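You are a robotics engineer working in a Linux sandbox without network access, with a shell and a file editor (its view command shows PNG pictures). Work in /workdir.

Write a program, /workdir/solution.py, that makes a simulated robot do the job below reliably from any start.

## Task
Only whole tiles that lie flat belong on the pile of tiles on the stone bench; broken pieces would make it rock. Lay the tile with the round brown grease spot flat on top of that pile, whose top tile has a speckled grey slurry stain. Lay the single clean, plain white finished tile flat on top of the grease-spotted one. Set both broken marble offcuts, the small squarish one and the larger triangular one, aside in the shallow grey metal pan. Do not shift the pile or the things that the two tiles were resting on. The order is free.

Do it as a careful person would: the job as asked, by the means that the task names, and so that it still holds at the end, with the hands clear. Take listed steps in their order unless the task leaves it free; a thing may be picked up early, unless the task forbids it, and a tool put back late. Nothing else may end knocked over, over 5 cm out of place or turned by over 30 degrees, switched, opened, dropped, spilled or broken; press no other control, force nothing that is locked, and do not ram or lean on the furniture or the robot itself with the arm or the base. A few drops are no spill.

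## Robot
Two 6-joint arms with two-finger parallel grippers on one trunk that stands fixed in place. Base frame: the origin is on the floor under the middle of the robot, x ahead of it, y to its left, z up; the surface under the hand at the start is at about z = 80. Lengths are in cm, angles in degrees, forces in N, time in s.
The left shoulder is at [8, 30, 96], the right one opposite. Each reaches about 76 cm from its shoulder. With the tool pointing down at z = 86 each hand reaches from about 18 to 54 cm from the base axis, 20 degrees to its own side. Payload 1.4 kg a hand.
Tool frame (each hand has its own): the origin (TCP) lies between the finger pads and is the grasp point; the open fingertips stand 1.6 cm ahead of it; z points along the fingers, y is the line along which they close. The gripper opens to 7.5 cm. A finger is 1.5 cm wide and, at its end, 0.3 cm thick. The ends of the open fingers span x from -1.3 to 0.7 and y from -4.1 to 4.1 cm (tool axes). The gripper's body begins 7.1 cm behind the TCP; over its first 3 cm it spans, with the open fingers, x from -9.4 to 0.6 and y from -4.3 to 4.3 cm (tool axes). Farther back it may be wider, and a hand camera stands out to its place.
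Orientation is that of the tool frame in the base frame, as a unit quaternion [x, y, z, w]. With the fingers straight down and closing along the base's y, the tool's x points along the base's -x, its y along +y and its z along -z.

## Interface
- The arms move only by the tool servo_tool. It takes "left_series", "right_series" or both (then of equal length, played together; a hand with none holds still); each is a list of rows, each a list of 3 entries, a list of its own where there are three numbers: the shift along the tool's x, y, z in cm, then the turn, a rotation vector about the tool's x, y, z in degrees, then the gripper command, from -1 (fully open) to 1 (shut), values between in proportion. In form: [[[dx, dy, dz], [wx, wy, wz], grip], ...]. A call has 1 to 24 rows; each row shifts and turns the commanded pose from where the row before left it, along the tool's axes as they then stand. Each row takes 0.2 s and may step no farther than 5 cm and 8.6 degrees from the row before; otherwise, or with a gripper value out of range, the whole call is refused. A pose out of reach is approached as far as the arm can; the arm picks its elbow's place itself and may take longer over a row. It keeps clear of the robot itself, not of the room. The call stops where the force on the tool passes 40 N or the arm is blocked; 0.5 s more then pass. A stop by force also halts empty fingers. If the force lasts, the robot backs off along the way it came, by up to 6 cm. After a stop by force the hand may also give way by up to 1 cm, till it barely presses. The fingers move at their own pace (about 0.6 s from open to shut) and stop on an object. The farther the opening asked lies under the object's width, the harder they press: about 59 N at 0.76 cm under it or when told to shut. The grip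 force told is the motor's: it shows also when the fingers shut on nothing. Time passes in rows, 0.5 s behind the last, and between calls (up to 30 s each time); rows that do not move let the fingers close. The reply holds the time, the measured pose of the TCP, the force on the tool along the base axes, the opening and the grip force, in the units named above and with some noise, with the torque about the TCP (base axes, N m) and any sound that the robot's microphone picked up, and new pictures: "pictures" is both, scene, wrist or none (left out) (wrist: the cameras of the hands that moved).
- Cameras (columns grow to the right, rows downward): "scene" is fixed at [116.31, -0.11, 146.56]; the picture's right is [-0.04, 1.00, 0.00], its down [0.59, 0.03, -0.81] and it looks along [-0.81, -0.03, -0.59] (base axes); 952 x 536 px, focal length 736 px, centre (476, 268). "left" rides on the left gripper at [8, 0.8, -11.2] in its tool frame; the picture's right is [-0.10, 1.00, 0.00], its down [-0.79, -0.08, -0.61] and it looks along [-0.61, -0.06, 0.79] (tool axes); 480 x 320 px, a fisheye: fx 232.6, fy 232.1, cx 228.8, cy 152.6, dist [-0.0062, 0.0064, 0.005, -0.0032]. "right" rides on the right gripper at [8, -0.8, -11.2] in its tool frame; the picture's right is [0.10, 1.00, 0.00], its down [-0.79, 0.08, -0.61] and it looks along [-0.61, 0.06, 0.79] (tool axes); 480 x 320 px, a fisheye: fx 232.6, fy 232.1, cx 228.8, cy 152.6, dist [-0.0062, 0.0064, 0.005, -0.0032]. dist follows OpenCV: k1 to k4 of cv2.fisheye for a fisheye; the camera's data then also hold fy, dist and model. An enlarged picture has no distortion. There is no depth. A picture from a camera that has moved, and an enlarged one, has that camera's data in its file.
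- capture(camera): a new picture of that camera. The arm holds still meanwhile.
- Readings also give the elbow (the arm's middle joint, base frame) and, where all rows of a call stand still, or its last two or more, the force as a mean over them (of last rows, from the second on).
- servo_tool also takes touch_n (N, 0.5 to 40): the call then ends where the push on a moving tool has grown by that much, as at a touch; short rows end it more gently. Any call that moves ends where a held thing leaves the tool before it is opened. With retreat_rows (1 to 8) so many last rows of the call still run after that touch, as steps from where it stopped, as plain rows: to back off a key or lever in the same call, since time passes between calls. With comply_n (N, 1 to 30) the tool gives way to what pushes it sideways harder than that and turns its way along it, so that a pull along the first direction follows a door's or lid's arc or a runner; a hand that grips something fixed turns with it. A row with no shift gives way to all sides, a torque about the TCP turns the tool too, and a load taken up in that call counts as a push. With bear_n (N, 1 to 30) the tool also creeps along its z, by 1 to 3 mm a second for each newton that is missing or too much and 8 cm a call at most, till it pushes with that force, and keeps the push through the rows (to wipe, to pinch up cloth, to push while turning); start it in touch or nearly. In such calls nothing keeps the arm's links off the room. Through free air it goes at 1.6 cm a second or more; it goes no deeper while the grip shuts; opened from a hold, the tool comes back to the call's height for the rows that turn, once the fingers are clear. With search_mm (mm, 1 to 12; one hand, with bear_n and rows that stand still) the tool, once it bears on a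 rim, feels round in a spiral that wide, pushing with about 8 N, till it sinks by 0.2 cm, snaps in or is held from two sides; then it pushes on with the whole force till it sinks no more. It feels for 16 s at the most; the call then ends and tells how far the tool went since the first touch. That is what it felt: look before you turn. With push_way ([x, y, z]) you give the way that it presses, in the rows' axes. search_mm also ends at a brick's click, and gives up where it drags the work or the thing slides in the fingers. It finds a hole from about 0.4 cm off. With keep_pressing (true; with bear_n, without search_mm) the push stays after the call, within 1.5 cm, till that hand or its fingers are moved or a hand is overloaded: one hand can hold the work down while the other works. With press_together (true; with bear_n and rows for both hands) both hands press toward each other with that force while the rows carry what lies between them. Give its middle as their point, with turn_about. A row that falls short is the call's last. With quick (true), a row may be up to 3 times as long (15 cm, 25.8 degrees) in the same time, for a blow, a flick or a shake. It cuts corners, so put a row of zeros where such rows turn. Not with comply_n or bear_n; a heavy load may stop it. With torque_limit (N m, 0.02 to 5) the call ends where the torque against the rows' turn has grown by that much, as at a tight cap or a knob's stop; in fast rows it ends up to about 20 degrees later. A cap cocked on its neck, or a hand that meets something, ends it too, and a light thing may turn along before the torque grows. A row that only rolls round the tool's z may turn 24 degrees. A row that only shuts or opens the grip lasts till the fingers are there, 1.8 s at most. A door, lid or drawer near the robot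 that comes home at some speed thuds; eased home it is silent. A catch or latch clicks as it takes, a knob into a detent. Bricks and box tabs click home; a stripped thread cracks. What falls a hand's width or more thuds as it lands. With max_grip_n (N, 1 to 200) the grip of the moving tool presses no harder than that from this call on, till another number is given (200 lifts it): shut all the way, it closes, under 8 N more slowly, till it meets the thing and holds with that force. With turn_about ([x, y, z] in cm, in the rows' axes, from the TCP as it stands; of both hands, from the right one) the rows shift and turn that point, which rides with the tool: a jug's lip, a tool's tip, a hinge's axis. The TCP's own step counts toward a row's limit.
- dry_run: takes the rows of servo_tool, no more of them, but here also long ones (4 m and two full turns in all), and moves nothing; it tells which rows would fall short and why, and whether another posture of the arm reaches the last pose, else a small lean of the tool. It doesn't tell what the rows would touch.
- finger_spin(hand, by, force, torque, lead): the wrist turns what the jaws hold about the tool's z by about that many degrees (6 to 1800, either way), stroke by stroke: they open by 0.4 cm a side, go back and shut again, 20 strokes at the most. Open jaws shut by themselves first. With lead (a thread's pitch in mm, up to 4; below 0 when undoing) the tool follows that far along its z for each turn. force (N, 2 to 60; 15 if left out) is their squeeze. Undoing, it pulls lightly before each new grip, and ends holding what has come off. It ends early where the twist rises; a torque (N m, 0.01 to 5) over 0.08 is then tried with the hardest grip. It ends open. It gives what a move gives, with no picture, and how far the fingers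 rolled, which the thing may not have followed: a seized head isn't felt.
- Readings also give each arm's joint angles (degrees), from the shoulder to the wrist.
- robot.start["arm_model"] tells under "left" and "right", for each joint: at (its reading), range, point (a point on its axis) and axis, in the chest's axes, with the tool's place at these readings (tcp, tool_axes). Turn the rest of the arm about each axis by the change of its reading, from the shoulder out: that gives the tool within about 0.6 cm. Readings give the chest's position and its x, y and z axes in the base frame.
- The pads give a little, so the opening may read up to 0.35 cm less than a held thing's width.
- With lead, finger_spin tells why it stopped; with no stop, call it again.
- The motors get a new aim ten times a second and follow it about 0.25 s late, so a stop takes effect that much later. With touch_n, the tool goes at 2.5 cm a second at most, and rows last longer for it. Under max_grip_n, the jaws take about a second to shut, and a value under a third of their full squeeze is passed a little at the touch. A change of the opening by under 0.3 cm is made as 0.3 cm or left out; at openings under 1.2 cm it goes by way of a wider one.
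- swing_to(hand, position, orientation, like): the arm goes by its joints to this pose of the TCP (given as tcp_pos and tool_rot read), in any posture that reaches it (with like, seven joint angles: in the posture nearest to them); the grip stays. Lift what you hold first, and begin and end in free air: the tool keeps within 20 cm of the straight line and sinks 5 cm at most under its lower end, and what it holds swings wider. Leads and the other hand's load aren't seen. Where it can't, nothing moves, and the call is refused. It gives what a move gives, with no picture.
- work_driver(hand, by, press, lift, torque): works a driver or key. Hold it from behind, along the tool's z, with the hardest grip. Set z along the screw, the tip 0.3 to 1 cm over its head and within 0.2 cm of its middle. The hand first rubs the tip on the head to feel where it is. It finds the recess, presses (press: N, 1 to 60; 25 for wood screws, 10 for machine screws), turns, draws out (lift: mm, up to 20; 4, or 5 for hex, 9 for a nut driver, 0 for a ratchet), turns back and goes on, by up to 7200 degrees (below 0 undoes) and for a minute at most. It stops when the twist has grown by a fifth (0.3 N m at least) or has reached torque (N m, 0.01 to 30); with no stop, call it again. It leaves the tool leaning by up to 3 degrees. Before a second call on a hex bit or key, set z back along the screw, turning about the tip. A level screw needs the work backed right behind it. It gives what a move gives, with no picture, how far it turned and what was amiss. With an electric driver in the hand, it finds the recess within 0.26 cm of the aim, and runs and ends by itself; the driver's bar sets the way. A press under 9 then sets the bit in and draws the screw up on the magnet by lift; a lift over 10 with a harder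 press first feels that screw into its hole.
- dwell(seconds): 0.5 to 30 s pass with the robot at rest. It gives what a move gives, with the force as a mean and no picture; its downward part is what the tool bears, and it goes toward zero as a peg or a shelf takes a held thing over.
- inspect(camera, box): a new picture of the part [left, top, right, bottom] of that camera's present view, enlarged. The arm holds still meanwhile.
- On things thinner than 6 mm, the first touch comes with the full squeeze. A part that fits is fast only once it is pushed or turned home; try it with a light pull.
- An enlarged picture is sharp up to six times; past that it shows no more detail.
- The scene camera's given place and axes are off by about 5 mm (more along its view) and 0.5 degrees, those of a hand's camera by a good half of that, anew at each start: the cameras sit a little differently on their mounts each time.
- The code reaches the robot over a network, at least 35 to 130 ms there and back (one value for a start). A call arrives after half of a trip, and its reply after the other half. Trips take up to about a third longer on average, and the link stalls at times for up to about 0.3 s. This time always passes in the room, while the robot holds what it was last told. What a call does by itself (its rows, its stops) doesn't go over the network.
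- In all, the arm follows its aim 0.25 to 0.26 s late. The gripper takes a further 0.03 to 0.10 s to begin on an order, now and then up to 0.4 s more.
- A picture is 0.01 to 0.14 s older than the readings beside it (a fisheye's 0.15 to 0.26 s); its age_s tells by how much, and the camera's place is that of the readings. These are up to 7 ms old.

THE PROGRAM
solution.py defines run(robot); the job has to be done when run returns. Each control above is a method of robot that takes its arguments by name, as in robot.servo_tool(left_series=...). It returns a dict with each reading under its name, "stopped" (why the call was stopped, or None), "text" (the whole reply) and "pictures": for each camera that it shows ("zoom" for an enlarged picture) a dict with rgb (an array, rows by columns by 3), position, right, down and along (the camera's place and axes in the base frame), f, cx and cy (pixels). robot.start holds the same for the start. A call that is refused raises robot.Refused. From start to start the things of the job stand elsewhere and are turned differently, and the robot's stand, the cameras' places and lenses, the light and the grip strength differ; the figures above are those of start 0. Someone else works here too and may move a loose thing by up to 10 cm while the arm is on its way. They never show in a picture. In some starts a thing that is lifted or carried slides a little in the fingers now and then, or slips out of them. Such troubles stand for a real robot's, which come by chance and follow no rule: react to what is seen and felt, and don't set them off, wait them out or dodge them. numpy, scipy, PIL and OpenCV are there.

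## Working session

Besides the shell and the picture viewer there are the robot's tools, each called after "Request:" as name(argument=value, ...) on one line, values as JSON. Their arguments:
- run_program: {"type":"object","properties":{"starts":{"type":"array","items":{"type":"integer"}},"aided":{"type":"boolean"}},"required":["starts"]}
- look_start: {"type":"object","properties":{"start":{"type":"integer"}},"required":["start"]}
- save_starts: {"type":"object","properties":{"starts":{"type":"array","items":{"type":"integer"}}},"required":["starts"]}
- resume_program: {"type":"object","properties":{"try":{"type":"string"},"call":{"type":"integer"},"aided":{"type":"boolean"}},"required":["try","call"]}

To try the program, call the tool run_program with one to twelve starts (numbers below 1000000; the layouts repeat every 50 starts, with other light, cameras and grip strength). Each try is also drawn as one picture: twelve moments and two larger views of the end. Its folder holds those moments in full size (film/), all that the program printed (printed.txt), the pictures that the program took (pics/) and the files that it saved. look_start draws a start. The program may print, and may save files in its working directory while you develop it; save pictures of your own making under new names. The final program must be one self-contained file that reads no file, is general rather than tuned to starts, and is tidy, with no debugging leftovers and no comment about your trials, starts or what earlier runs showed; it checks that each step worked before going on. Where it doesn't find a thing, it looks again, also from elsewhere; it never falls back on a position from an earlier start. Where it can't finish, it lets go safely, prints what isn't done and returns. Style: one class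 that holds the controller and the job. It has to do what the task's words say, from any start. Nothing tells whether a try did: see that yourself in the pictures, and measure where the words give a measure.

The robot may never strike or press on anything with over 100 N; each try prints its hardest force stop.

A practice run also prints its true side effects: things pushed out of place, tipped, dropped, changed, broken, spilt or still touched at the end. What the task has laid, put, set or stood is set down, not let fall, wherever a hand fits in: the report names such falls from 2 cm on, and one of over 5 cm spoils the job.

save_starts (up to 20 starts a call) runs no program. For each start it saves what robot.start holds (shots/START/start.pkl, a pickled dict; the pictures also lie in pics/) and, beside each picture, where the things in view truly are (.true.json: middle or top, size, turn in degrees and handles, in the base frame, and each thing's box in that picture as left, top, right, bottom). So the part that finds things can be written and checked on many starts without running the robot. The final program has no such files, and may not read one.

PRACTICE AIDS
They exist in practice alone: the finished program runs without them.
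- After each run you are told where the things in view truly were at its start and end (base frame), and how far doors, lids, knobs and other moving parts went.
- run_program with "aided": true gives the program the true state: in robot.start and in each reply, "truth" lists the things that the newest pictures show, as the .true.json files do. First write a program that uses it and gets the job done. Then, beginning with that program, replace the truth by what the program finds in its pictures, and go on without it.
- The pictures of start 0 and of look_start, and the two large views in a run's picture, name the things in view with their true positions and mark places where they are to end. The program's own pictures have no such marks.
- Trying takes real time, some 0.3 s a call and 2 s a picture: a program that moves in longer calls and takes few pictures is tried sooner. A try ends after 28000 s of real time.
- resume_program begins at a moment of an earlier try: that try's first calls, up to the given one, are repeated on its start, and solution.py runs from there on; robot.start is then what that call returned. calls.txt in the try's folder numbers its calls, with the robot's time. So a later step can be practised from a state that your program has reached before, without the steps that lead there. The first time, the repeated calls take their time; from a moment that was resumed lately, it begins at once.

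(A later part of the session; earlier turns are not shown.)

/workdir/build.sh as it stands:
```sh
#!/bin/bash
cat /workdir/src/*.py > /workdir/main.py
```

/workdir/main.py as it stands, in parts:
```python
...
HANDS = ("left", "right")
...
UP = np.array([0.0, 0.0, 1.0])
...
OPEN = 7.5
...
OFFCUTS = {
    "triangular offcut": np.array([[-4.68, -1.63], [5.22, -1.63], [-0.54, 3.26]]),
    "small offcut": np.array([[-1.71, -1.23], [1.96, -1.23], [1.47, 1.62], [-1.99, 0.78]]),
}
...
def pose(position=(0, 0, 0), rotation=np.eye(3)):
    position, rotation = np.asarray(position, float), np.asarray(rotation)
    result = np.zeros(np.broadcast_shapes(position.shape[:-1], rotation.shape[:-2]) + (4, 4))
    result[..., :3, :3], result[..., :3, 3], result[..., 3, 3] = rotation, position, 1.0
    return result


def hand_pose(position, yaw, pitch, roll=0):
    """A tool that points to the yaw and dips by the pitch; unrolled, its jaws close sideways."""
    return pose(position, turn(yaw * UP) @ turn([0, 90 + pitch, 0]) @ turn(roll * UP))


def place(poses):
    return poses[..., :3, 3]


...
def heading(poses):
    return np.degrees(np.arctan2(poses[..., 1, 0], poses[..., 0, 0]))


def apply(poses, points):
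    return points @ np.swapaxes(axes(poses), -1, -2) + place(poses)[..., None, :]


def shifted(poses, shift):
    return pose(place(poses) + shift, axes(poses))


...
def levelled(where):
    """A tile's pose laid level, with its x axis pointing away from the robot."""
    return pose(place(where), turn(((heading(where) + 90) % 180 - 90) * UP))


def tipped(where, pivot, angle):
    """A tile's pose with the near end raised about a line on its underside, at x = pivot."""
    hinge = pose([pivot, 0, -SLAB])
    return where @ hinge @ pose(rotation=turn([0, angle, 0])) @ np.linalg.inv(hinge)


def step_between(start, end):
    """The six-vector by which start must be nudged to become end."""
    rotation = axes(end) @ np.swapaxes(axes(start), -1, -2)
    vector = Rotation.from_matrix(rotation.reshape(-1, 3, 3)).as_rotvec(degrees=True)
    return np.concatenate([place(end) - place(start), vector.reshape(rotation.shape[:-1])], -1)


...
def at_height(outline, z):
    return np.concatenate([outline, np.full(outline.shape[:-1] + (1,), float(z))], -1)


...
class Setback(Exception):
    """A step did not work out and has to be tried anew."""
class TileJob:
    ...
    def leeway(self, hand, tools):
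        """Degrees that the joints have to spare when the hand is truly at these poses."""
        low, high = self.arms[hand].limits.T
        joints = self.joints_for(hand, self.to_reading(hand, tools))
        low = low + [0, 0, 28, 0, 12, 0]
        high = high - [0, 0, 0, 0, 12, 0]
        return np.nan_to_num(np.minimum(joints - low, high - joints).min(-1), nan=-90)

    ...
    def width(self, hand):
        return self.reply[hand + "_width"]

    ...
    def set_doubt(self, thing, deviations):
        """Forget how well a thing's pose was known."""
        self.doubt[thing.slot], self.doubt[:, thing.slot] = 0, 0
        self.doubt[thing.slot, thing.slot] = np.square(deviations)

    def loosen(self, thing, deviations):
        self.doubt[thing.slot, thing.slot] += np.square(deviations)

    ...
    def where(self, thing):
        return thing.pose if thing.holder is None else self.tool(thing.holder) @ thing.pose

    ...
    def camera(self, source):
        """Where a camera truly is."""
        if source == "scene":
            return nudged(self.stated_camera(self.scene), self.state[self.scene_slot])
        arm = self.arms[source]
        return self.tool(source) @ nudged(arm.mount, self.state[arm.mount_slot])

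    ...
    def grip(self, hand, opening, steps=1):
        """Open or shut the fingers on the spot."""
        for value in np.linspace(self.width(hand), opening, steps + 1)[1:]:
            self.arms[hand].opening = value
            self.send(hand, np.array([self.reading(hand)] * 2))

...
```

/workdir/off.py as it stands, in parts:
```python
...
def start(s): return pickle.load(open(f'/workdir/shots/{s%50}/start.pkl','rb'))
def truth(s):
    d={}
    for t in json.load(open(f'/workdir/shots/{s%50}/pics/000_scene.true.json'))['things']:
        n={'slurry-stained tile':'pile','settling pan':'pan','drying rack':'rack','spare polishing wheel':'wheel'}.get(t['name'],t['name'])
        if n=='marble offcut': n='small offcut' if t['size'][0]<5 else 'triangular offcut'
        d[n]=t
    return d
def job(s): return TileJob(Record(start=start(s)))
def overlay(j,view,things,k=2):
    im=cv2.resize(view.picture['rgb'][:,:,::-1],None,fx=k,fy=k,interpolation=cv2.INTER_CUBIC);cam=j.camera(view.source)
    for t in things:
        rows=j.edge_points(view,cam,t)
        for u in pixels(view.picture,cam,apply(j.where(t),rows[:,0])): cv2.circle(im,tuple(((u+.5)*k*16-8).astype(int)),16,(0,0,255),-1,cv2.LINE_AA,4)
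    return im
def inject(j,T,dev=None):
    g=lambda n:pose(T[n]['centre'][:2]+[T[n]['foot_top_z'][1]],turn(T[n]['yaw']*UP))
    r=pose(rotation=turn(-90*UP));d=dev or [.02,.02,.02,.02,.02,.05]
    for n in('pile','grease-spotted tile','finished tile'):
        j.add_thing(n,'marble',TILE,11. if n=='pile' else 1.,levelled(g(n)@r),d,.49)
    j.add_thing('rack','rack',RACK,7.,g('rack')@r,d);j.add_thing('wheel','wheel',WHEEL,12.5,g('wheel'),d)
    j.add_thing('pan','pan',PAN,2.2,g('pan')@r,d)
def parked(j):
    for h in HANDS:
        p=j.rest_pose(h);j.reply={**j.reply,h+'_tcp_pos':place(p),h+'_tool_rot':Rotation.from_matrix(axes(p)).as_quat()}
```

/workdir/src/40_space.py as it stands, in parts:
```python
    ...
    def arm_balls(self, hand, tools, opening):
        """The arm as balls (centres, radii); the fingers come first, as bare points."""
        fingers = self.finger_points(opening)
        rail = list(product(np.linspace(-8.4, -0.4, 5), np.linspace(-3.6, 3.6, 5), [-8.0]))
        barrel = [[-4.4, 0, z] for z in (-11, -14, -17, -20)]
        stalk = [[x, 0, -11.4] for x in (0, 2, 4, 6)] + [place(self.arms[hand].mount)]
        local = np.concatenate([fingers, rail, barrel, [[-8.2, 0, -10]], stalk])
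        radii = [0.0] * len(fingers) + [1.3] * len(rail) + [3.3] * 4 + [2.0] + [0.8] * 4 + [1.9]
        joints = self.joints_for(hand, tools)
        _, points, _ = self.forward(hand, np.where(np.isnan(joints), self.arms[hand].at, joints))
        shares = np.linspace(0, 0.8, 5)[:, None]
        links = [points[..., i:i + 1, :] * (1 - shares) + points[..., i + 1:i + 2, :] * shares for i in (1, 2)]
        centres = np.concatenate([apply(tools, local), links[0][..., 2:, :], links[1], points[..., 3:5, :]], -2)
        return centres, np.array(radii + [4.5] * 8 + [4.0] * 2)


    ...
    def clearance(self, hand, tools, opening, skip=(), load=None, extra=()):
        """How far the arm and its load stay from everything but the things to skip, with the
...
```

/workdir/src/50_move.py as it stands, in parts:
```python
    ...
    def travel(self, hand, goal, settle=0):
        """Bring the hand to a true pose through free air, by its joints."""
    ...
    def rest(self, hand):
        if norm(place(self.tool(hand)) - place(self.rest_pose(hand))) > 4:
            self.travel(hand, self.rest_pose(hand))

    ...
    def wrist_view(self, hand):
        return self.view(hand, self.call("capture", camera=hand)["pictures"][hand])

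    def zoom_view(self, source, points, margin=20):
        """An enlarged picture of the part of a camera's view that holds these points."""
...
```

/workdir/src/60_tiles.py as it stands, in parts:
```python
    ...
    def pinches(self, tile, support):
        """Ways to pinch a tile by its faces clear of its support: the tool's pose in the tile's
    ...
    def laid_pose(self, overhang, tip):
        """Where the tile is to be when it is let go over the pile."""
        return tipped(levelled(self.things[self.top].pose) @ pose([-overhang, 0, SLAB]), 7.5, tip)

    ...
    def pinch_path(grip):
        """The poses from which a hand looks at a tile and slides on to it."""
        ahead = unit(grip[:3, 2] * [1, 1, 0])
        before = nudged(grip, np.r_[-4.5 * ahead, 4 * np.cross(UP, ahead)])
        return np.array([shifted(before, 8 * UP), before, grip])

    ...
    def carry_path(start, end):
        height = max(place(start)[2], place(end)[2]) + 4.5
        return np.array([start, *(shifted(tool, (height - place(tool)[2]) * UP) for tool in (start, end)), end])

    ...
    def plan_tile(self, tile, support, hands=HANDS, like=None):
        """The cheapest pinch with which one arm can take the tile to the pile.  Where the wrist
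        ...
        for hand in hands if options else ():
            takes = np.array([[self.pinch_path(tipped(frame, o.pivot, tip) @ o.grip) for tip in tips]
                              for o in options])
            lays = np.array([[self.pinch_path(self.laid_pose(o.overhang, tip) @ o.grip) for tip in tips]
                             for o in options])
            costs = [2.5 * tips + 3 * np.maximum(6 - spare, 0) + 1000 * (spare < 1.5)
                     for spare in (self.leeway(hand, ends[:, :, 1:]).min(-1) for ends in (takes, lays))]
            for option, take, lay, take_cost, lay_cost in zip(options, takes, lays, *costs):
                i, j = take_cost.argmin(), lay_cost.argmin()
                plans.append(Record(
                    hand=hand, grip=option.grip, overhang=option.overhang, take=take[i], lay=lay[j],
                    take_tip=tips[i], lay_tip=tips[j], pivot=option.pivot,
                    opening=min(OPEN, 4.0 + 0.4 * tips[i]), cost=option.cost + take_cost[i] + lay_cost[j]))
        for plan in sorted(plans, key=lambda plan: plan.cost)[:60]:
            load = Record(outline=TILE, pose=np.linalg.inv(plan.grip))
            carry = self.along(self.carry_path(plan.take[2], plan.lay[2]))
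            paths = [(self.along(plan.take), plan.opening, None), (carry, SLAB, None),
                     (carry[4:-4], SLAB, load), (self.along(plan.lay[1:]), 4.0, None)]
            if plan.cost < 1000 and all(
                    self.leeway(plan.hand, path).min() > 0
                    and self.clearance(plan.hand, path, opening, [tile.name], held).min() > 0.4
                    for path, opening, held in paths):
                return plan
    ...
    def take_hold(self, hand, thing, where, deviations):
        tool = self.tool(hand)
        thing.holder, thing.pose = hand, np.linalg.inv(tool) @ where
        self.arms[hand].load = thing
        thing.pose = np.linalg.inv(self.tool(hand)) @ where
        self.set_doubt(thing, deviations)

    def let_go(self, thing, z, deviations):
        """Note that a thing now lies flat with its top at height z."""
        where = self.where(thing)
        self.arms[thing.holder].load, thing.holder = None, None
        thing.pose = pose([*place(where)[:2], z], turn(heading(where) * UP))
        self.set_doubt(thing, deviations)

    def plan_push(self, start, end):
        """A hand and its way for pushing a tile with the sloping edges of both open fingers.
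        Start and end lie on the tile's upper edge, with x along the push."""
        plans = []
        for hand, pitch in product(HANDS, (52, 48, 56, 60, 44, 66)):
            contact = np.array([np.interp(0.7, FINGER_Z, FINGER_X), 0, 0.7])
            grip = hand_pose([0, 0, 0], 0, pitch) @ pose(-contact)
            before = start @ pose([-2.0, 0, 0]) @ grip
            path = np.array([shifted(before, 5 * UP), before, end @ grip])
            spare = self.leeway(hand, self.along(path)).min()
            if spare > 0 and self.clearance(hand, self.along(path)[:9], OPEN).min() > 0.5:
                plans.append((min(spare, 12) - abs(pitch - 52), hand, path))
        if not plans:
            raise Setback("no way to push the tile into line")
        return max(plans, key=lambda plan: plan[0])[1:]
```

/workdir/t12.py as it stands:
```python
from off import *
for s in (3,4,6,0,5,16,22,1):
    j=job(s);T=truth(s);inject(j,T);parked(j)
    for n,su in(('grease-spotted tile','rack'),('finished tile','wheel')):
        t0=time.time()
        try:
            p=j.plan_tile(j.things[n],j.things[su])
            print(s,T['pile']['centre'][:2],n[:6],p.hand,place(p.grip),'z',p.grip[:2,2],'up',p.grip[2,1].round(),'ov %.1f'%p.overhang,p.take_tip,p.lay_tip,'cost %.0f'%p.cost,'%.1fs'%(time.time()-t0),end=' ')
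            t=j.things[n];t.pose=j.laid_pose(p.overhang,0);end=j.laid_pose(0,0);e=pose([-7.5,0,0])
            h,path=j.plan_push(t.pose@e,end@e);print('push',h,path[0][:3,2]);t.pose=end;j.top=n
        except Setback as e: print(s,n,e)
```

```bash
cd /workdir; sed -i 's/self.along(path)\[:9\]/self.along(path)[:7]/' src/60_tiles.py; ./build.sh; cat > t13.py <<'EOF'
from off import *
s=int(sys.argv[1]);n=sys.argv[2]
j=job(s);T=truth(s);inject(j,T);parked(j)
if n=='f':
    t=j.things['grease-spotted tile'];t.pose=j.laid_pose(0,0);j.top=t.name
t,su=(j.things['finished tile'],j.things['wheel']) if n=='f' else (j.things['grease-spotted tile'],j.things['rack'])
o=j.pinches(t,su);print(len(o));seen=set()
for x in sorted(o,key=lambda x:x.cost):
  key=(tuple(x.grip[:2,2].round(2)),x.grip[2,1].round())
  if key in seen: continue
  seen.add(key)
  for h in HANDS:
    take=j.pinch_path(levelled(t.pose)@x.grip);lay=j.pinch_path(j.laid_pose(x.overhang,0)@x.grip)
    if min(j.leeway(h,take)[2],j.leeway(h,lay)[2])<-15: continue
    print(h,place(x.grip),round(np.degrees(np.arctan2(x.grip[1,2],x.grip[0,2]))),x.grip[2,1].round(),'%.1f %.0f'%(x.overhang,x.cost),j.leeway(h,take),j.leeway(h,lay),j.clearance(h,take,4,[t.name]),j.clearance(h,lay,4,[t.name]))
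EOF
timeout 100 python t13.py 0 f;timeout 100 python t13.py 3 f; timeout 100 python t13.py 22 g;  timeout 100 python t13.py 1 f
```

```text
260
left [-6.4 -3.6 -0.5] 0 1.0 3.4 9 [20.34 -2.96 -5.3 ] [20.   20.   15.82] [8.   5.16 1.  ] [7.56 5.34 0.7 ]
right [-6.4 -3.6 -0.5] 0 1.0 3.4 9 [11.09 11.09 14.95] [23.13 13.76  8.26] [4.31 2.94 1.  ] [8.11 5.34 0.7 ]
left [-6.4 -3.8 -0.5] 10 1.0 3.5 10 [26.5   2.86 -1.54] [ 8.43  8.43 13.38] [8.22 5.5  1.06] [7.03 5.27 0.7 ]
right [-6.4 -3.8 -0.5] 10 1.0 3.5 10 [22.85 22.85 27.42] [25.2   8.56  5.91] [5.23 3.82 1.06] [8.07 5.27 0.7 ]
right [-6.2 -3.8 -0.5] 40 1.0 3.6 10 [27.3 27.3 28. ] [28.07  8.11  7.49] [5.72 2.56 0.33] [7.44 4.25 0.69]
right [-6.2 -3.8 -0.5] 50 1.0 3.5 10 [28.31 28.31 28.  ] [30.28 12.05 10.39] [ 5.    0.22 -0.64] [6.96 2.21 0.59]
left [-6.4 -3.8 -0.5] 20 1.0 3.5 10 [21.67 10.06  2.73] [-1.76 -1.76  2.9 ] [8.34 5.67 1.05] [6.39 5.06 0.7 ]
right [-6.4 -3.8 -0.5] 20 1.0 3.5 10 [24.8 24.8 28. ] [26.65  6.09  5.08] [5.77 4.35 1.05] [7.93 5.06 0.7 ]
left [-6.2 -4.  -0.5] 30 1.0 3.7 10 [9.71 9.71 7.84] [-9.88 -9.88 -7.04] [7.1  4.85 1.05] [4.57 3.68 0.69]
right [-6.2 -4.  -0.5] 30 1.0 3.7 10 [26.2 26.2 28. ] [26.92  5.81  5.44] [6.08 4.69 1.05] [7.72 4.72 0.69]
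left [-6.4  4.2 -0.5] -30 -1.0 3.5 10 [16.31 13.07  3.93] [25.   -0.4  -1.55] [8.24 5.53 0.92] [7.72 4.72 0.69]
left [-6.2  4.6 -0.5] -40 -1.0 3.6 11 [4.7  4.7  9.28] [26.97  4.21  1.54] [8.09 5.61 0.98] [6.36 4.25 0.69]
left [-6.2 -3.6 -0.5] -10 1.0 3.7 11 [16.97 -6.31 -7.56] [31.8  14.99 11.32] [7.67 4.64 0.95] [7.95 5.27 0.7 ]
right [-6.2 -3.6 -0.5] -10 1.0 3.7 11 [-0.45 -0.45  3.29] [11.34 11.34 11.27] [2.71 1.55 0.3 ] [7.86 5.27 0.7 ]
left [-6.4  4.4 -0.5] -20 -1.0 3.5 11 [28.79  5.23 -0.43] [22.64 -3.03 -3.7 ] [8.29 5.59 0.95] [7.93 5.06 0.7 ]
right [-6.2 -4.2 -0.5] 40 -1.0 3.6 11 [29.43 29.43 28.  ] [26.89  5.8   5.44] [5.65 4.22 1.22] [7.44 4.26 0.7 ]
left [-6.2  4.6 -0.5] -50 -1.0 3.5 11 [-5.04 -5.04  0.41] [28.57 10.48  5.54] [7.74 5.45 0.92] [5.02 2.81 0.64]
left [-6.2  4.6 -0.5] -40 1.0 3.6 11 [10.29  9.43 -3.73] [22.23 -3.07 -4.32] [8.3  5.61 0.97] [7.44 4.26 0.7 ]
left [-6.4 -3.4 -0.5] 30 -1.0 3.5 11 [17.96  4.2  -5.27] [-26.74 -26.74  -5.13] [8.25 5.53 0.93] [7.3  4.72 0.7 ]
right [-6.4 -3.4 -0.5] 30 -1.0 3.5 11 [30.65 30.65 28.  ] [28.52  8.96  8.21] [4.82 3.4  0.93] [7.72 4.72 0.7 ]
left [-6.6  4.  -0.5] 0 -1.0 3.2 11 [16.57 -6.54 -8.11] [25.    0.47 -2.95] [8.02 5.19 0.92] [8.12 5.34 0.7 ]
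left [-6.6  4.  -0.5] -10 -1.0 3.3 11 [21.28 -1.82 -4.97] [22.8  -2.56 -3.96] [8.19 5.45 0.92] [8.07 5.27 0.7 ]
right [-6.  -4.4 -0.5] 60 -1.0 3.5 11 [27.36 27.36 28.  ] [25.36  8.09  5.65] [ 6.2   0.91 -0.53] [6.81 3.02 0.7 ]
right [-6.2 -4.4 -0.5] 50 -1.0 3.5 11 [28.39 28.39 28.  ] [26.79  5.64  4.74] [6.06 3.47 0.63] [7.13 3.68 0.7 ]
left [-6.2  4.6 -0.5] -50 1.0 3.5 12 [-2.89 -2.89  0.3 ] [24.65 -0.23 -3.38] [8.18 5.44 0.91] [7.13 3.68 0.7 ]
left [-6.4  4.2 -0.5] -30 1.0 3.5 12 [20.15 -0.63 -7.49] [23.08 -2.65 -3.33] [8.25 5.53 0.93] [7.72 4.72 0.7 ]
left [-6.   5.  -0.5] -60 1.0 3.5 12 [-38.94 -38.94  -8.48] [22.84  5.52 -1.16] [7.34 5.34 0.97] [ 6.81  0.98 -0.12]
left [-6.6  3.8 -0.5] 10 -1.0 3.3 12 [ 14.23  -8.88 -10.04] [22.6   6.39 -0.61] [7.8  4.85 0.9 ] [8.07 5.27 0.7 ]
right [-6.2 -4.4 -0.5] 60 1.0 3.8 12 [29.37 29.37 28.  ] [31.71 17.07 13.4 ] [ 4.28 -1.37 -1.4 ] [6.76 1.41 0.6 ]
left [-6.4  4.4 -0.5] -60 -1.0 3.6 13 [-10.26 -10.26  -9.09] [16.41 16.41  9.67] [6.06 5.24 0.97] [3.81 0.54 0.48]
left [-6.4 -3.  -0.5] -20 1.0 3.5 13 [15.2  -7.78 -9.32] [28.65  8.65  6.84] [7.5  4.35 0.9 ] [7.94 5.06 0.7 ]
left [-6.4 -3.6 -0.5] 20 -1.0 3.5 13 [18.87 -2.79 -7.82] [0.93 0.93 6.73] [8.29 5.6  0.96] [7.82 5.06 0.7 ]
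right [-6.4 -3.6 -0.5] 20 -1.0 3.5 13 [30.17 30.17 16.04] [30.54 12.92 10.99] [3.83 2.44 0.43] [7.94 5.06 0.7 ]
260
left [-6.4 -3.6 -0.5] 0 1.0 3.4 9 [ 11.12 -11.17 -14.24] [13.62 13.62 10.89] [7.35 2.38 1.  ] [7.9  4.52 0.7 ]
right [-6.4 -3.6 -0.5] 0 1.0 3.4 9 [ 6.22  6.22 10.34] [18.58 10.75  2.67] [3.65 3.63 1.  ] [8.12 3.93 0.7 ]
left [-6.4 -3.8 -0.5] 10 1.0 3.5 10 [17.49 -3.26 -9.54] [2.61 2.61 8.01] [8.22 3.93 1.06] [7.46 5.27 0.7 ]
right [-6.4 -3.8 -0.5] 10 1.0 3.5 10 [18.77 18.77 22.74] [24.41  3.94 -0.22] [5.82 4.41 1.06] [8.07 4.29 0.7 ]
right [-6.2 -3.8 -0.5] 40 1.0 3.6 10 [26.94 26.94 28.  ] [25.19  0.87  0.09] [5.72 2.56 0.33] [7.44 4.25 0.69]
right [-6.2 -3.8 -0.5] 50 1.0 3.5 10 [28.   27.94 28.  ] [26.8   4.57  2.78] [ 5.    0.22 -0.64] [6.96 2.21 0.59]
left [-6.4 -3.8 -0.5] 20 1.0 3.5 10 [15.72  5.73 -4.63] [-6.79 -6.79 -2.16] [8.34 5.67 1.05] [6.92 5.06 0.7 ]
right [-6.4 -3.8 -0.5] 20 1.0 3.5 10 [24.16 24.16 28.  ] [25.41  0.25 -1.58] [6.33 4.9  1.05] [7.93 5.06 0.7 ]
left [-6.2 -4.  -0.5] 30 1.0 3.7 10 [4.3  4.3  0.87] [-90.   -22.31 -11.76] [7.1  4.85 1.05] [7.72 0.13 0.69]
right [-6.2 -4.  -0.5] 30 1.0 3.7 10 [25.75 25.75 28.  ] [24.7  -0.96 -1.68] [6.65 4.85 1.05] [7.72 4.72 0.69]
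left [-6.4  4.2 -0.5] -30 -1.0 3.5 10 [11.28  8.8  -3.74] [ 15.09  -9.43 -10.38] [8.24 5.53 0.92] [7.72 4.72 0.69]
left [-6.2  4.6 -0.5] -40 -1.0 3.6 11 [0.16 0.16 1.95] [19.78 -4.35 -7.16] [8.3  5.61 0.98] [6.36 4.25 0.69]
right [-6.2 -3.6 -0.5] -10 1.0 3.7 11 [-4.88 -4.88 -1.17] [4.73 4.73 6.1 ] [1.12 2.46 0.95] [8.07 4.06 0.7 ]
left [-6.4  4.4 -0.5] -20 -1.0 3.5 11 [19.25 -0.81 -8.63] [ 12.67 -12.06 -12.52] [8.29 5.3  0.95] [7.84 3.79 0.7 ]
right [-6.2 -4.2 -0.5] 40 -1.0 3.6 11 [29.85 29.85 28.  ] [24.92 -0.06 -0.76] [6.21 4.77 1.22] [7.44 4.26 0.7 ]
left [-6.2  4.6 -0.5] -50 -1.0 3.5 11 [-8.6  -8.6  -2.97] [26.56  2.48 -2.94] [8.19 5.45 0.92] [5.02 2.81 0.64]
left [-6.2  4.6 -0.5] -40 1.0 3.6 11 [  5.09   5.09 -12.63] [ 12.47 -12.14 -12.85] [8.3  5.03 0.97] [7.44 3.37 0.7 ]
left [-6.4 -3.4 -0.5] 30 -1.0 3.5 11 [ 11.95  -0.51 -14.22] [-22.27 -22.27 -10.82] [8.25 3.45 0.93] [5.8  4.72 0.7 ]
right [-6.4 -3.4 -0.5] 30 -1.0 3.5 11 [31.18 31.18 28.  ] [26.64  4.28  2.67] [5.43 4.   0.93] [7.72 4.06 0.7 ]
left [-6.6  4.  -0.5] -10 -1.0 3.3 11 [ 11.74  -9.98 -14.14] [ 13.67 -10.39 -12.3 ] [7.76 3.03 0.92] [7.26 2.83 0.7 ]
right [-6.  -4.4 -0.5] 60 -1.0 3.5 11 [27.71 27.07 28.  ] [25.71  0.71 -1.54] [ 6.78  0.97 -0.46] [6.81 3.02 0.7 ]
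right [-6.2 -4.4 -0.5] 50 -1.0 3.5 11 [28.75 28.61 28.  ] [24.72 -1.15 -2.03] [6.62 3.52 0.69] [7.13 3.68 0.7 ]
left [-6.2  4.6 -0.5] -50 1.0 3.5 12 [-8.78 -8.78 -7.82] [ 14.17  -9.49 -12.22] [8.18 5.44 0.91] [7.13 3.68 0.7 ]
left [-6.   5.  -0.5] -60 1.0 3.5 12 [-17.21  -6.55 -12.29] [ 18.48  -3.23 -10.05] [7.2  5.34 0.97] [ 6.81  1.07 -0.01]
right [-6.2 -4.4 -0.5] 60 1.0 3.8 12 [29.07 29.07 28.  ] [29.59  9.39  5.59] [ 4.28 -1.37 -1.4 ] [6.76 1.41 0.6 ]
left [-6.4  4.4 -0.5] -60 -1.0 3.6 13 [-20.83  -8.07 -12.18] [16.46 10.35  1.31] [5.89 5.09 0.97] [3.81 0.54 0.48]
right [-6.4 -3.  -0.5] -20 1.0 3.5 13 [-90.   -90.   -12.67] [-7.49 -7.49 -1.97] [-0.26  3.82 -0.73] [7.86 4.96 0.7 ]
right [-6.4 -3.6 -0.5] 20 -1.0 3.5 13 [25.34 25.34 28.  ] [29.33  9.16  5.85] [3.52 3.14 0.96] [7.89 3.72 0.7 ]
209
left [-6.4  4.6 -0.5] 0 -1.0 3.4 13 [23.19 23.19 24.15] [24.88  3.83  2.14] [5.51 0.73 0.22] [7.91 5.34 0.7 ]
right [-6.4  4.6 -0.5] 0 -1.0 3.4 13 [23.32  8.77  7.82] [17.83 17.83 21.67] [6.21 0.73 0.22] [5.01 3.53 0.7 ]
left [-6.4  4.8 -0.5] -10 -1.0 3.5 16 [25.08 20.88 21.12] [23.51  1.7   1.45] [5.3  0.62 0.  ] [6.98 5.27 0.7 ]
right [-6.4  4.8 -0.5] -10 -1.0 3.5 16 [24.57 16.43 12.88] [ 6.79  6.79 10.68] [5.3  0.62 0.  ] [3.78 2.36 0.7 ]
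left [-6.   5.6 -0.5] -60 1.0 3.5 17 [25.91 18.58 19.84] [21.76 11.42  5.11] [ 2.68 -2.42 -4.63] [ 4.16 -2.   -2.15]
left [-6.4  5.4 -0.5] -40 -1.0 3.4 18 [28.62 18.35 21.06] [28.25 10.01  7.92] [ 0.96  0.44 -1.57] [ 2.31  0.79 -1.3 ]
left [-6.4  5.  -0.5] -20 -1.0 3.5 18 [26.44 17.74 19.59] [23.64  2.19  2.27] [4.46 0.6  0.01] [5.93 4.99 0.7 ]
right [-6.4  5.  -0.5] -20 -1.0 3.5 18 [12.71 12.71 17.32] [-3.25 -3.25 -0.55] [4.46 0.6  0.01] [ 1.26  0.27 -0.81]
left [-6.4  5.2 -0.5] -30 -1.0 3.5 19 [27.56 16.93 19.58] [25.19  5.09  4.5 ] [ 3.14  0.58 -1.06] [4.01 3.08 0.69]
left [-6.4  5.6 -0.5] -50 -1.0 3.3 19 [29.71 21.87 24.  ] [26.77 16.55 12.11] [ 0.16 -1.68 -3.59] [ 1.58 -0.5  -1.9 ]
left [-6.2  5.6 -0.5] -50 1.0 3.5 19 [27.11 16.74 19.12] [24.77  5.34  2.43] [ 3.59  0.57 -2.01] [ 5.22  1.21 -1.61]
left [-6.2  5.6 -0.5] -40 1.0 3.6 20 [28.16 17.44 20.2 ] [23.81  1.95  1.07] [4.4  0.6  0.37] [6.19 4.26 0.7 ]
left [-6.4  5.6 -0.5] -60 -1.0 3.5 21 [30.97 27.55 28.  ] [14.75 14.75 16.73] [-0.23 -3.98 -5.1 ] [ 1.27 -2.1  -1.94]
left [-6.6  4.6 -0.5] 10 -1.0 3.3 21 [12.58 12.58 16.78] [23.78  8.11  3.79] [4.96 1.16 0.79] [8.07 5.27 0.7 ]
right [-6.6  4.6 -0.5] 10 -1.0 3.3 21 [18.75  2.75  3.54] [29.57 29.57 27.99] [6.71 1.16 0.79] [5.86 4.35 0.7 ]
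left [-6.4  5.6 -0.5] -30 1.0 3.5 21 [29.23 19.98 22.43] [23.21  1.16  1.18] [5.19 0.68 0.86] [7.13 4.72 0.7 ]
right [-6.4  5.6 -0.5] -30 1.0 3.5 21 [4.83 4.83 9.2 ] [-90.   -90.    -9.04] [5.19 0.68 0.86] [7.13 4.72 0.7 ]
left [-6.4  4.8 -0.5] 20 -1.0 3.5 26 [0.85 0.85 5.01] [15.21 15.1   6.47] [4.2  0.82 0.84] [7.94 5.06 0.7 ]
right [-6.4  4.8 -0.5] 20 -1.0 3.5 26 [16.33 -0.6   1.18] [30.67 27.07 26.81] [6.54 0.82 0.84] [6.44 4.92 0.7 ]
left [-6.4  5.8 -0.5] -20 1.0 3.5 27 [30.37 24.48 26.03] [23.91  2.67  2.55] [5.48 0.82 0.85] [7.9  5.06 0.7 ]
right [-6.4  5.8 -0.5] -20 1.0 3.5 27 [17.72 11.47  5.32] [-2.05 -2.05  2.18] [5.91 0.82 0.85] [5.21 3.83 0.7 ]
left [-7.   5.6 -0.5] -10 1.0 2.9 32 [31.85 30.92 28.  ] [26.17  6.7   5.54] [4.88 0.79 0.01] [8.07 5.13 0.7 ]
right [-7.   5.6 -0.5] -10 1.0 2.9 32 [19.7   3.3   1.07] [ 9.93  9.93 14.37] [6.94 0.79 0.01] [5.99 4.52 0.7 ]
left [-7.   4.8 -0.5] 30 -1.0 2.9 35 [-29.74 -29.74  -6.94] [2.16 2.16 7.92] [1.84 0.57 0.81] [7.66 4.72 0.7 ]
right [-7.   4.8 -0.5] 30 -1.0 2.9 35 [14.55 -3.34 -1.46] [29.45 22.36 23.13] [6.65 0.57 0.87] [6.85 4.72 0.7 ]
left [-6.4  6.4 -0.5] 0 1.0 3.4 39 [20.96 20.96 24.6 ] [29.23 11.35  8.54] [4.11 0.57 0.  ] [7.9  5.19 0.7 ]
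right [-6.4  6.4 -0.5] 0 1.0 3.4 39 [17.52  0.77  0.99] [22.41 22.41 25.75] [6.71 0.57 0.  ] [6.39 4.9  0.7 ]
right [-6.4  5.  -0.5] 40 -1.0 3.4 40 [16.08 -1.23 -0.36] [28.38 19.77 21.  ] [6.32 0.57 0.58] [7.07 4.26 0.7 ]
left [-7.   6.  -0.5] 10 1.0 2.9 46 [ 9.15  9.15 12.94] [22.34 18.84 13.28] [ 2.88  0.57 -0.02] [7.51 4.63 0.7 ]
right [-7.   6.  -0.5] 10 1.0 2.9 46 [15.18 -2.43 -0.79] [24.71 23.98 22.38] [6.89 0.57 0.  ] [6.82 4.63 0.7 ]
right [-5.8  6.  -0.5] 50 -1.0 3.5 53 [19.66  3.62  2.62] [27.36 20.47 21.68] [ 6.12  0.57 -0.98] [6.94 3.3  0.73]
right [-7.   6.6 -0.5] 20 1.0 2.7 69 [15.87 -1.28  0.64] [26.13 21.73 21.94] [6.79 0.57 0.  ] [6.95 4.57 0.63]
right [-6.6  5.6 -0.5] 60 -1.0 2.8 70 [22.66  7.97  3.52] [26.18 20.94 21.15] [ 6.16 -0.07 -1.  ] [6.74 2.87 0.16]
right [-8.   5.6 -0.5] 30 1.0 1.9 117 [16.54 -0.45  0.72] [27.36 19.36 20.43] [6.75 0.6  0.  ] [7.14 4.57 0.69]
260
left [-6.4 -3.6 -0.5] 0 1.0 3.4 9 [26.66  1.87  0.71] [30.2  19.24 15.44] [8.   5.16 1.  ] [7.64 5.34 0.7 ]
left [-6.4 -3.8 -0.5] 10 1.0 3.5 10 [28.21  5.64  3.44] [17.69 17.69 20.22] [8.22 5.5  1.06] [7.16 5.27 0.7 ]
left [-6.2 -3.8 -0.5] 40 1.0 3.6 10 [ 9.34  9.34 14.66] [-90.   -10.34  -8.65] [5.72 2.56 0.33] [7.44 1.66 0.69]
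right [-6.2 -3.8 -0.5] 40 1.0 3.6 10 [27.34 27.34 10.48] [28.78 18.52 18.96] [4.27 2.56 0.33] [7.44 4.25 0.69]
right [-6.2 -3.8 -0.5] 50 1.0 3.5 10 [28.31 28.31  3.38] [29.91 22.04 21.78] [ 4.19  0.22 -0.64] [6.96 2.21 0.59]
left [-6.4 -3.8 -0.5] 20 1.0 3.5 10 [31.15 11.04  7.01] [ 6.6   6.6  11.32] [8.31 5.67 1.05] [6.56 5.06 0.7 ]
right [-6.4 -3.8 -0.5] 20 1.0 3.5 10 [24.98 24.98  4.31] [26.55 17.09 16.85] [ 3.54  2.23 -0.06] [7.64 5.06 0.7 ]
left [-6.2 -4.  -0.5] 30 1.0 3.7 10 [20.61 18.51 11.67] [-3.46 -3.46  0.86] [7.1  4.85 1.05] [5.78 4.59 0.69]
right [-6.2 -4.  -0.5] 30 1.0 3.7 10 [26.29 26.29 11.8 ] [27.72 16.6  17.05] [4.12 2.83 0.73] [7.65 4.72 0.69]
left [-6.4  4.2 -0.5] -30 -1.0 3.5 10 [13.61 13.61 14.87] [27.84  7.    5.24] [7.73 5.53 0.92] [7.72 4.72 0.69]
left [-6.2  4.6 -0.5] -40 -1.0 3.6 11 [2.56 2.56 7.68] [31.28 12.62  8.97] [7.23 5.61 0.98] [6.36 4.25 0.69]
left [-6.2 -3.6 -0.5] -10 1.0 3.7 11 [25.83  0.63 -0.43] [30.53 13.32 11.42] [7.67 4.64 0.95] [7.98 5.27 0.7 ]
left [-6.4  4.4 -0.5] -20 -1.0 3.5 11 [25.39 16.03 10.46] [25.97  3.2   2.44] [8.09 5.59 0.95] [7.93 5.06 0.7 ]
left [-6.2 -4.2 -0.5] 40 -1.0 3.6 11 [14.75 13.95  4.15] [-56.93 -56.93  -8.01] [8.39 5.86 1.22] [5.87 4.26 0.7 ]
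left [-6.2  4.6 -0.5] -50 -1.0 3.5 11 [-6.82 -6.82 -2.44] [20.77 19.79 13.36] [6.69 5.45 0.92] [5.02 2.81 0.64]
left [-6.2  4.6 -0.5] -40 1.0 3.6 11 [6.51 6.51 7.09] [25.7   3.22  0.96] [8.23 5.61 0.97] [7.44 4.26 0.7 ]
left [-6.4 -3.4 -0.5] 30 -1.0 3.5 11 [24.02  5.85  0.81] [-0.96 -0.96  4.48] [8.25 5.53 0.93] [7.51 4.72 0.7 ]
left [-6.6  4.  -0.5] 0 -1.0 3.2 11 [27.58  4.33  2.64] [26.01  2.57  1.01] [8.02 5.19 0.92] [8.12 5.34 0.7 ]
left [-6.6  4.  -0.5] -10 -1.0 3.3 11 [29.95  9.07  5.88] [25.41  1.7   1.08] [8.19 5.45 0.92] [8.07 5.27 0.7 ]
right [-6.  -4.4 -0.5] 60 -1.0 3.5 11 [27.31 27.31 13.54] [25.68 18.4  17.23] [ 4.36  0.98 -0.49] [6.81 3.02 0.7 ]
right [-6.2 -4.4 -0.5] 50 -1.0 3.5 11 [28.3  28.3   8.79] [26.96 16.44 16.49] [4.09 2.78 0.32] [7.13 3.68 0.7 ]
left [-6.2  4.6 -0.5] -50 1.0 3.5 12 [-5.55 -5.55  0.15] [23.83  7.69  2.84] [7.97 5.44 0.91] [7.13 3.68 0.7 ]
left [-6.4  4.2 -0.5] -30 1.0 3.5 12 [20.93 10.74  3.23] [25.41  1.53  0.71] [8.25 5.53 0.93] [7.72 4.72 0.7 ]
left [-6.   5.  -0.5] -60 1.0 3.5 12 [-21.73 -17.45 -11.87] [14.4  14.4   5.88] [5.3  4.6  0.97] [ 6.81  1.05 -0.04]
left [-6.6  3.8 -0.5] 10 -1.0 3.3 12 [26.48  1.32  0.33] [24.62  5.91  2.21] [7.8  4.85 0.9 ] [8.07 5.27 0.7 ]
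left [-6.4  4.4 -0.5] -60 -1.0 3.6 13 [-90.   -90.   -11.85] [ 9.52  9.52 14.67] [7.56 5.24 0.97] [3.81 0.54 0.48]
left [-6.4 -3.  -0.5] -20 1.0 3.5 13 [26.05  1.34 -0.88] [28.27  8.48  7.77] [7.5  4.35 0.9 ] [7.94 5.06 0.7 ]
left [-6.4 -3.6 -0.5] 20 -1.0 3.5 13 [25.83  1.86 -0.69] [11.35 11.35 11.63] [8.29 5.6  0.96] [7.84 5.06 0.7 ]
```

```bash
cd /workdir; python - <<'EOF'
p='src/60_tiles.py';s=open(p).read()
s=s.replace('''                i, j = take_cost.argmin(), lay_cost.argmin()
                plans.append(Record(
                    hand=hand, grip=option.grip, overhang=option.overhang, take=take[i], lay=lay[j],
                    take_tip=tips[i], lay_tip=tips[j], pivot=option.pivot,
                    opening=min(OPEN, 4.0 + 0.4 * tips[i]), cost=option.cost + take_cost[i] + lay_cost[j]))
        for plan in sorted(plans, key=lambda plan: plan.cost)[:60]:
''','''                j = lay_cost.argmin()
                plans += [Record(hand=hand, grip=option.grip, overhang=option.overhang, pivot=option.pivot,
                                 take=take[i], take_tip=tips[i], lay=lay[j], lay_tip=tips[j],
                                 opening=min(OPEN, 3.2 + 0.45 * tips[i]),
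                                 cost=option.cost + take_cost[i] + lay_cost[j]) for i in range(len(tips))]
        for plan in sorted(plans, key=lambda plan: plan.cost)[:200]:
''')
open(p,'w').write(s)
p='src/40_space.py';s=open(p).read()
s=s.replace("np.linspace(-3.6, 3.6, 5), [-8.0]","np.linspace(-3.2, 3.2, 5), [-8.0]")
open(p,'w').write(s)
EOF
./build.sh; timeout 500 python t12.py
```

```text
3 [54.0, 5.0] grease right [-6.4  4.6 -0.5] z [1. 0.] up -1.0 ov 3.4 5.0 0.0 cost 26 4.1s push left [ 0.62  0.   -0.79]
3 [54.0, 5.0] finish right [-6.4 -3.6 -0.5] z [0.94 0.34] up -1.0 ov 3.5 0.0 0.0 cost 13 5.9s push left [ 0.62  0.   -0.79]
4 [54.0, 10.0] grease right [-6.4  4.6 -0.5] z [1. 0.] up -1.0 ov 3.4 2.5 0.0 cost 21 3.8s push left [ 0.62  0.   -0.79]
4 [54.0, 10.0] finish right [-6.4 -3.8 -0.5] z [0.98 0.17] up 1.0 ov 3.5 0.0 0.0 cost 10 5.8s push left [ 0.62  0.   -0.79]
6 [59.0, 0.0] grease left [-5.8  4.6 -0.5] z [1. 0.] up -1.0 ov 4.0 0.0 2.5 cost 22 3.9s push left [ 0.62  0.   -0.79]
6 [59.0, 0.0] finish right [-6.4 -3.6 -0.5] z [0.98 0.17] up -1.0 ov 3.5 0.0 0.0 cost 14 5.8s push left [ 0.62  0.   -0.79]
0 [59.0, 5.0] grease right [-6.4  4.6 -0.5] z [1. 0.] up -1.0 ov 3.4 2.5 0.0 cost 20 4.0s push left [ 0.62  0.   -0.79]
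0 [59.0, 5.0] finish right [-6.4 -3.6 -0.5] z [1. 0.] up 1.0 ov 3.4 0.0 0.0 cost 9 5.9s push left [ 0.62  0.   -0.79]
5 [59.0, 10.0] grease right [-6.4  4.6 -0.5] z [1. 0.] up -1.0 ov 3.4 0.0 0.0 cost 13 3.9s push left [ 0.62  0.   -0.79]
5 [59.0, 10.0] finish right [-6.4 -3.8 -0.5] z [0.98 0.17] up 1.0 ov 3.5 0.0 0.0 cost 10 5.6s push left [ 0.62  0.   -0.79]
16 [64.0, 0.0] grease left [-6.4  4.6 -0.5] z [1. 0.] up -1.0 ov 3.4 0.0 0.0 cost 13 3.9s push left [ 0.62  0.   -0.79]
16 [64.0, 0.0] finish right [-6.4 -3.6 -0.5] z [1. 0.] up 1.0 ov 3.4 0.0 0.0 cost 9 5.4s push left [ 0.62  0.   -0.79]
22 [64.0, 5.0] grease right [-6.4  4.6 -0.5] z [1. 0.] up -1.0 ov 3.4 0.0 0.0 cost 13 3.9s push left [ 0.62  0.   -0.79]
22 [64.0, 5.0] finish right [-6.4 -3.6 -0.5] z [1. 0.] up 1.0 ov 3.4 0.0 0.0 cost 9 5.6s push left [ 0.62  0.   -0.79]
1 [64.0, 10.0] grease right [-6.4  4.6 -0.5] z [1. 0.] up -1.0 ov 3.4 0.0 0.0 cost 13 3.9s push left [ 0.62  0.   -0.79]
1 [64.0, 10.0] finish left [-6.4 -3.8 -0.5] z [0.94 0.34] up 1.0 ov 3.5 0.0 0.0 cost 10 5.6s push left [ 0.62  0.   -0.79]
```

```bash
cd /workdir; cat >> src/50_move.py <<'EOF'

    def look(self, hand, things):
        """Update the things, and the arm, from the hand's camera."""
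        return self.observe(self.wrist_view(hand), things)

    def watch(self, things):
        """Update the things from an enlarged scene picture."""
        corners = np.concatenate([apply(self.where(thing), at_height(thing.outline, 0)) for thing in things])
        view = self.zoom_view("scene", corners)
        return self.observe(view, things) if view else {}

    def large_things(self):
        return [thing for thing in self.things.values() if thing.name not in OFFCUTS]
EOF
cat >> src/60_tiles.py <<'EOF'

    def take_tile(self, tile, support):
        plan = self.plan_tile(tile, support)
        hand = plan.hand
        self.rest(HANDS[1 - HANDS.index(hand)])
        self.arms[hand].opening = plan.opening
        self.travel(hand, plan.take[0])
        self.look(hand, self.large_things())
        for stage in (1, 2):
            plan.take = self.pinch_path(tipped(levelled(tile.pose), plan.pivot, plan.take_tip) @ plan.grip)
            self.reach(hand, plan.take[stage], pace=2.0 if stage == 1 else 0.8, settle=3)
            self.look(hand, self.large_things())
        self.grip(hand, 0.0, steps=6)
        if not 0.5 < self.width(hand) < 1.4:
            raise Setback(f"the fingers did not close on the {tile.name}")
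        self.take_hold(hand, tile, tipped(levelled(tile.pose), plan.pivot, plan.take_tip), [0.3, 0.3, 0.2, 3, 3, 2])
        return plan

    def lay_tile(self, tile, plan):
        hand = plan.hand
        goal = self.laid_pose(plan.overhang, plan.lay_tip)
        _, raised, over, _ = self.carry_path(self.tool(hand), goal @ plan.grip)
        for tool in (raised, over):
            self.reach(hand, tool, pace=1.2)
            self.loosen(tile, [0.3, 0.3, 0.1, 2, 2, 2])
            self.watch([tile])
            self.look(hand, self.large_things())
        for height in (1.5, 0.0):
            goal = self.laid_pose(plan.overhang, plan.lay_tip)
            self.reach(hand, shifted(goal, height * UP) @ np.linalg.inv(tile.pose), pace=0.8, settle=3)
            self.watch([tile])
            self.look(hand, self.large_things())
        self.grip(hand, 3.6, steps=6)
        self.let_go(tile, place(self.laid_pose(0, 0))[2], [0.4, 0.4, 0.1, 0.05, 0.05, 2])
        for tool in self.pinch_path(self.tool(hand))[1::-1]:
            self.reach(hand, tool, pace=1.2)
        self.watch([tile])

    def square_tile(self, tile):
        edge = pose([-7.5, 0, 0])
        hand, path = self.plan_push(levelled(tile.pose) @ edge, self.laid_pose(0, 0) @ edge)
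        self.rest(HANDS[1 - HANDS.index(hand)])
        self.arms[hand].opening = OPEN
        self.travel(hand, path[0])
        self.look(hand, self.large_things())
        self.reach(hand, path[1], settle=2)
        self.look(hand, self.large_things())
        self.reach(hand, path[2], pace=0.5, settle=2)
        self.wrist_view(hand)
        self.reach(hand, path[1])
        self.reach(hand, path[0])
        tile.pose = self.laid_pose(0, 0)
        self.set_doubt(tile, [0.6, 0.6, 0.1, 0.05, 0.05, 2])
        self.watch([tile])
EOF
./build.sh
cat > devjob.py <<'EOF'
import sys;sys.path.insert(0,'/workdir')
from off import *
import os,traceback
def named(lst):
    d={}
    for t in lst:
        n={'slurry-stained tile':'pile','settling pan':'pan','drying rack':'rack','spare polishing wheel':'wheel'}.get(t['name'],t['name'])
        if n=='marble offcut': n='small offcut' if max(t['size'])<5 else 'triangular offcut'
        d[n]=t
    return d
class Dev(TileJob):
    n=0;calls=0;T={};log=[];draw=True
    def call(self,control,**a):
        self.calls+=1
        if self.calls>900: raise SystemExit('too many calls')
        r=super().call(control,**a)
        if control in('capture','inspect'):
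            if 'truth' in r:
                tr=r['truth'];self.T={**self.T,**named(tr['things'] if isinstance(tr,dict) else tr)}
            self.log.append((control,a,{k:v for k,v in r.items() if k!='text'}))
        if r.get('stopped'): print('   STOPPED',self.calls,r['stopped'])
        return r
    def err(self,t):
        if t.name not in self.T: return ''
        T=self.T[t.name];w=self.where(t);c=apply(w,np.array([[0,0,-(t.height if t.name!='pile' else 1)/2]]))[0]
        return '%s/%.1f'%(np.round(c-T['centre'],2),(heading(w)+90-T['yaw']+90)%180-90)+(' tilt %.1f/%s'%(np.degrees(np.arccos(min(1,w[2,2]))),T['tilt']) if T['tilt'] or w[2,2]<.9999 else '')
    def observe(self,view,things,**k):
        things=list(things);before={h:self.tool(h) for h in HANDS}
        sh=super().observe(view,things,**k)
        self.n+=1
        if self.draw: cv2.imwrite('o%03d_%s.jpg'%(self.n,view.source),overlay(self,view,[t for t in things if t.name in sh],2 if view.source!='scene' else 1))
        print(' obs',self.n,'call',self.calls,view.source,'' if view.source=='scene' else 'dtool %s'%step_between(before[view.source],self.tool(view.source)))
        for t in things:
            if t.name in sh: print('     %-8s %.2f %s'%(t.name[:8],sh[t.name],self.err(t)))
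        return sh
    def reach(self,hand,goal,pace=2.,settle=0):
        super().reach(hand,goal,pace,settle)
        print(' reach',hand,'call',self.calls,place(goal),'miss',step_between(goal,self.tool(hand)),'F',self.reply[hand+'_contact_force'],'w',self.width(hand))
    def grip(self,hand,opening,steps=1):
        a=self.tool(hand);super().grip(hand,opening,steps)
        print(' grip',hand,'call',self.calls,opening,'->',self.width(hand),self.reply[hand+'_grip_force'],'moved',step_between(a,self.tool(hand)),'F',self.reply[hand+'_contact_force'])
    def dump(self): pickle.dump((self.robot.start,self.log),open('log.pkl','wb'))
EOF
cat > solution.py <<'EOF'
import sys;sys.path.insert(0,'/workdir')
from devjob import *
def run(robot):
    j=Dev(robot)
    try:
        tr=robot.start['truth'];j.T=named(tr['things'] if isinstance(tr,dict) else tr);inject(j,j.T)
        j.watch([j.things[n] for n in('pile','grease-spotted tile','finished tile')])
        for h,side in(('left',1),('right',-1)):
            j.travel(h,hand_pose([34,24*side,104],-15*side,70));j.look(h,j.large_things())
            j.travel(h,hand_pose([38,8*side,104],-15*side,60));j.look(h,j.large_things())
            j.rest(h)
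        for n,su in(('grease-spotted tile','rack'),('finished tile','wheel')):
            t=j.things[n];p=j.take_tile(t,j.things[su]);print(p.hand,place(p.grip),p.take_tip,p.lay_tip,p.overhang)
            j.lay_tile(t,p);j.square_tile(t);j.top=n
    except Exception: traceback.print_exc(file=sys.stdout)
    j.dump()
EOF
timeout 60 python -c "import solution"
```

```text
(no output)
```

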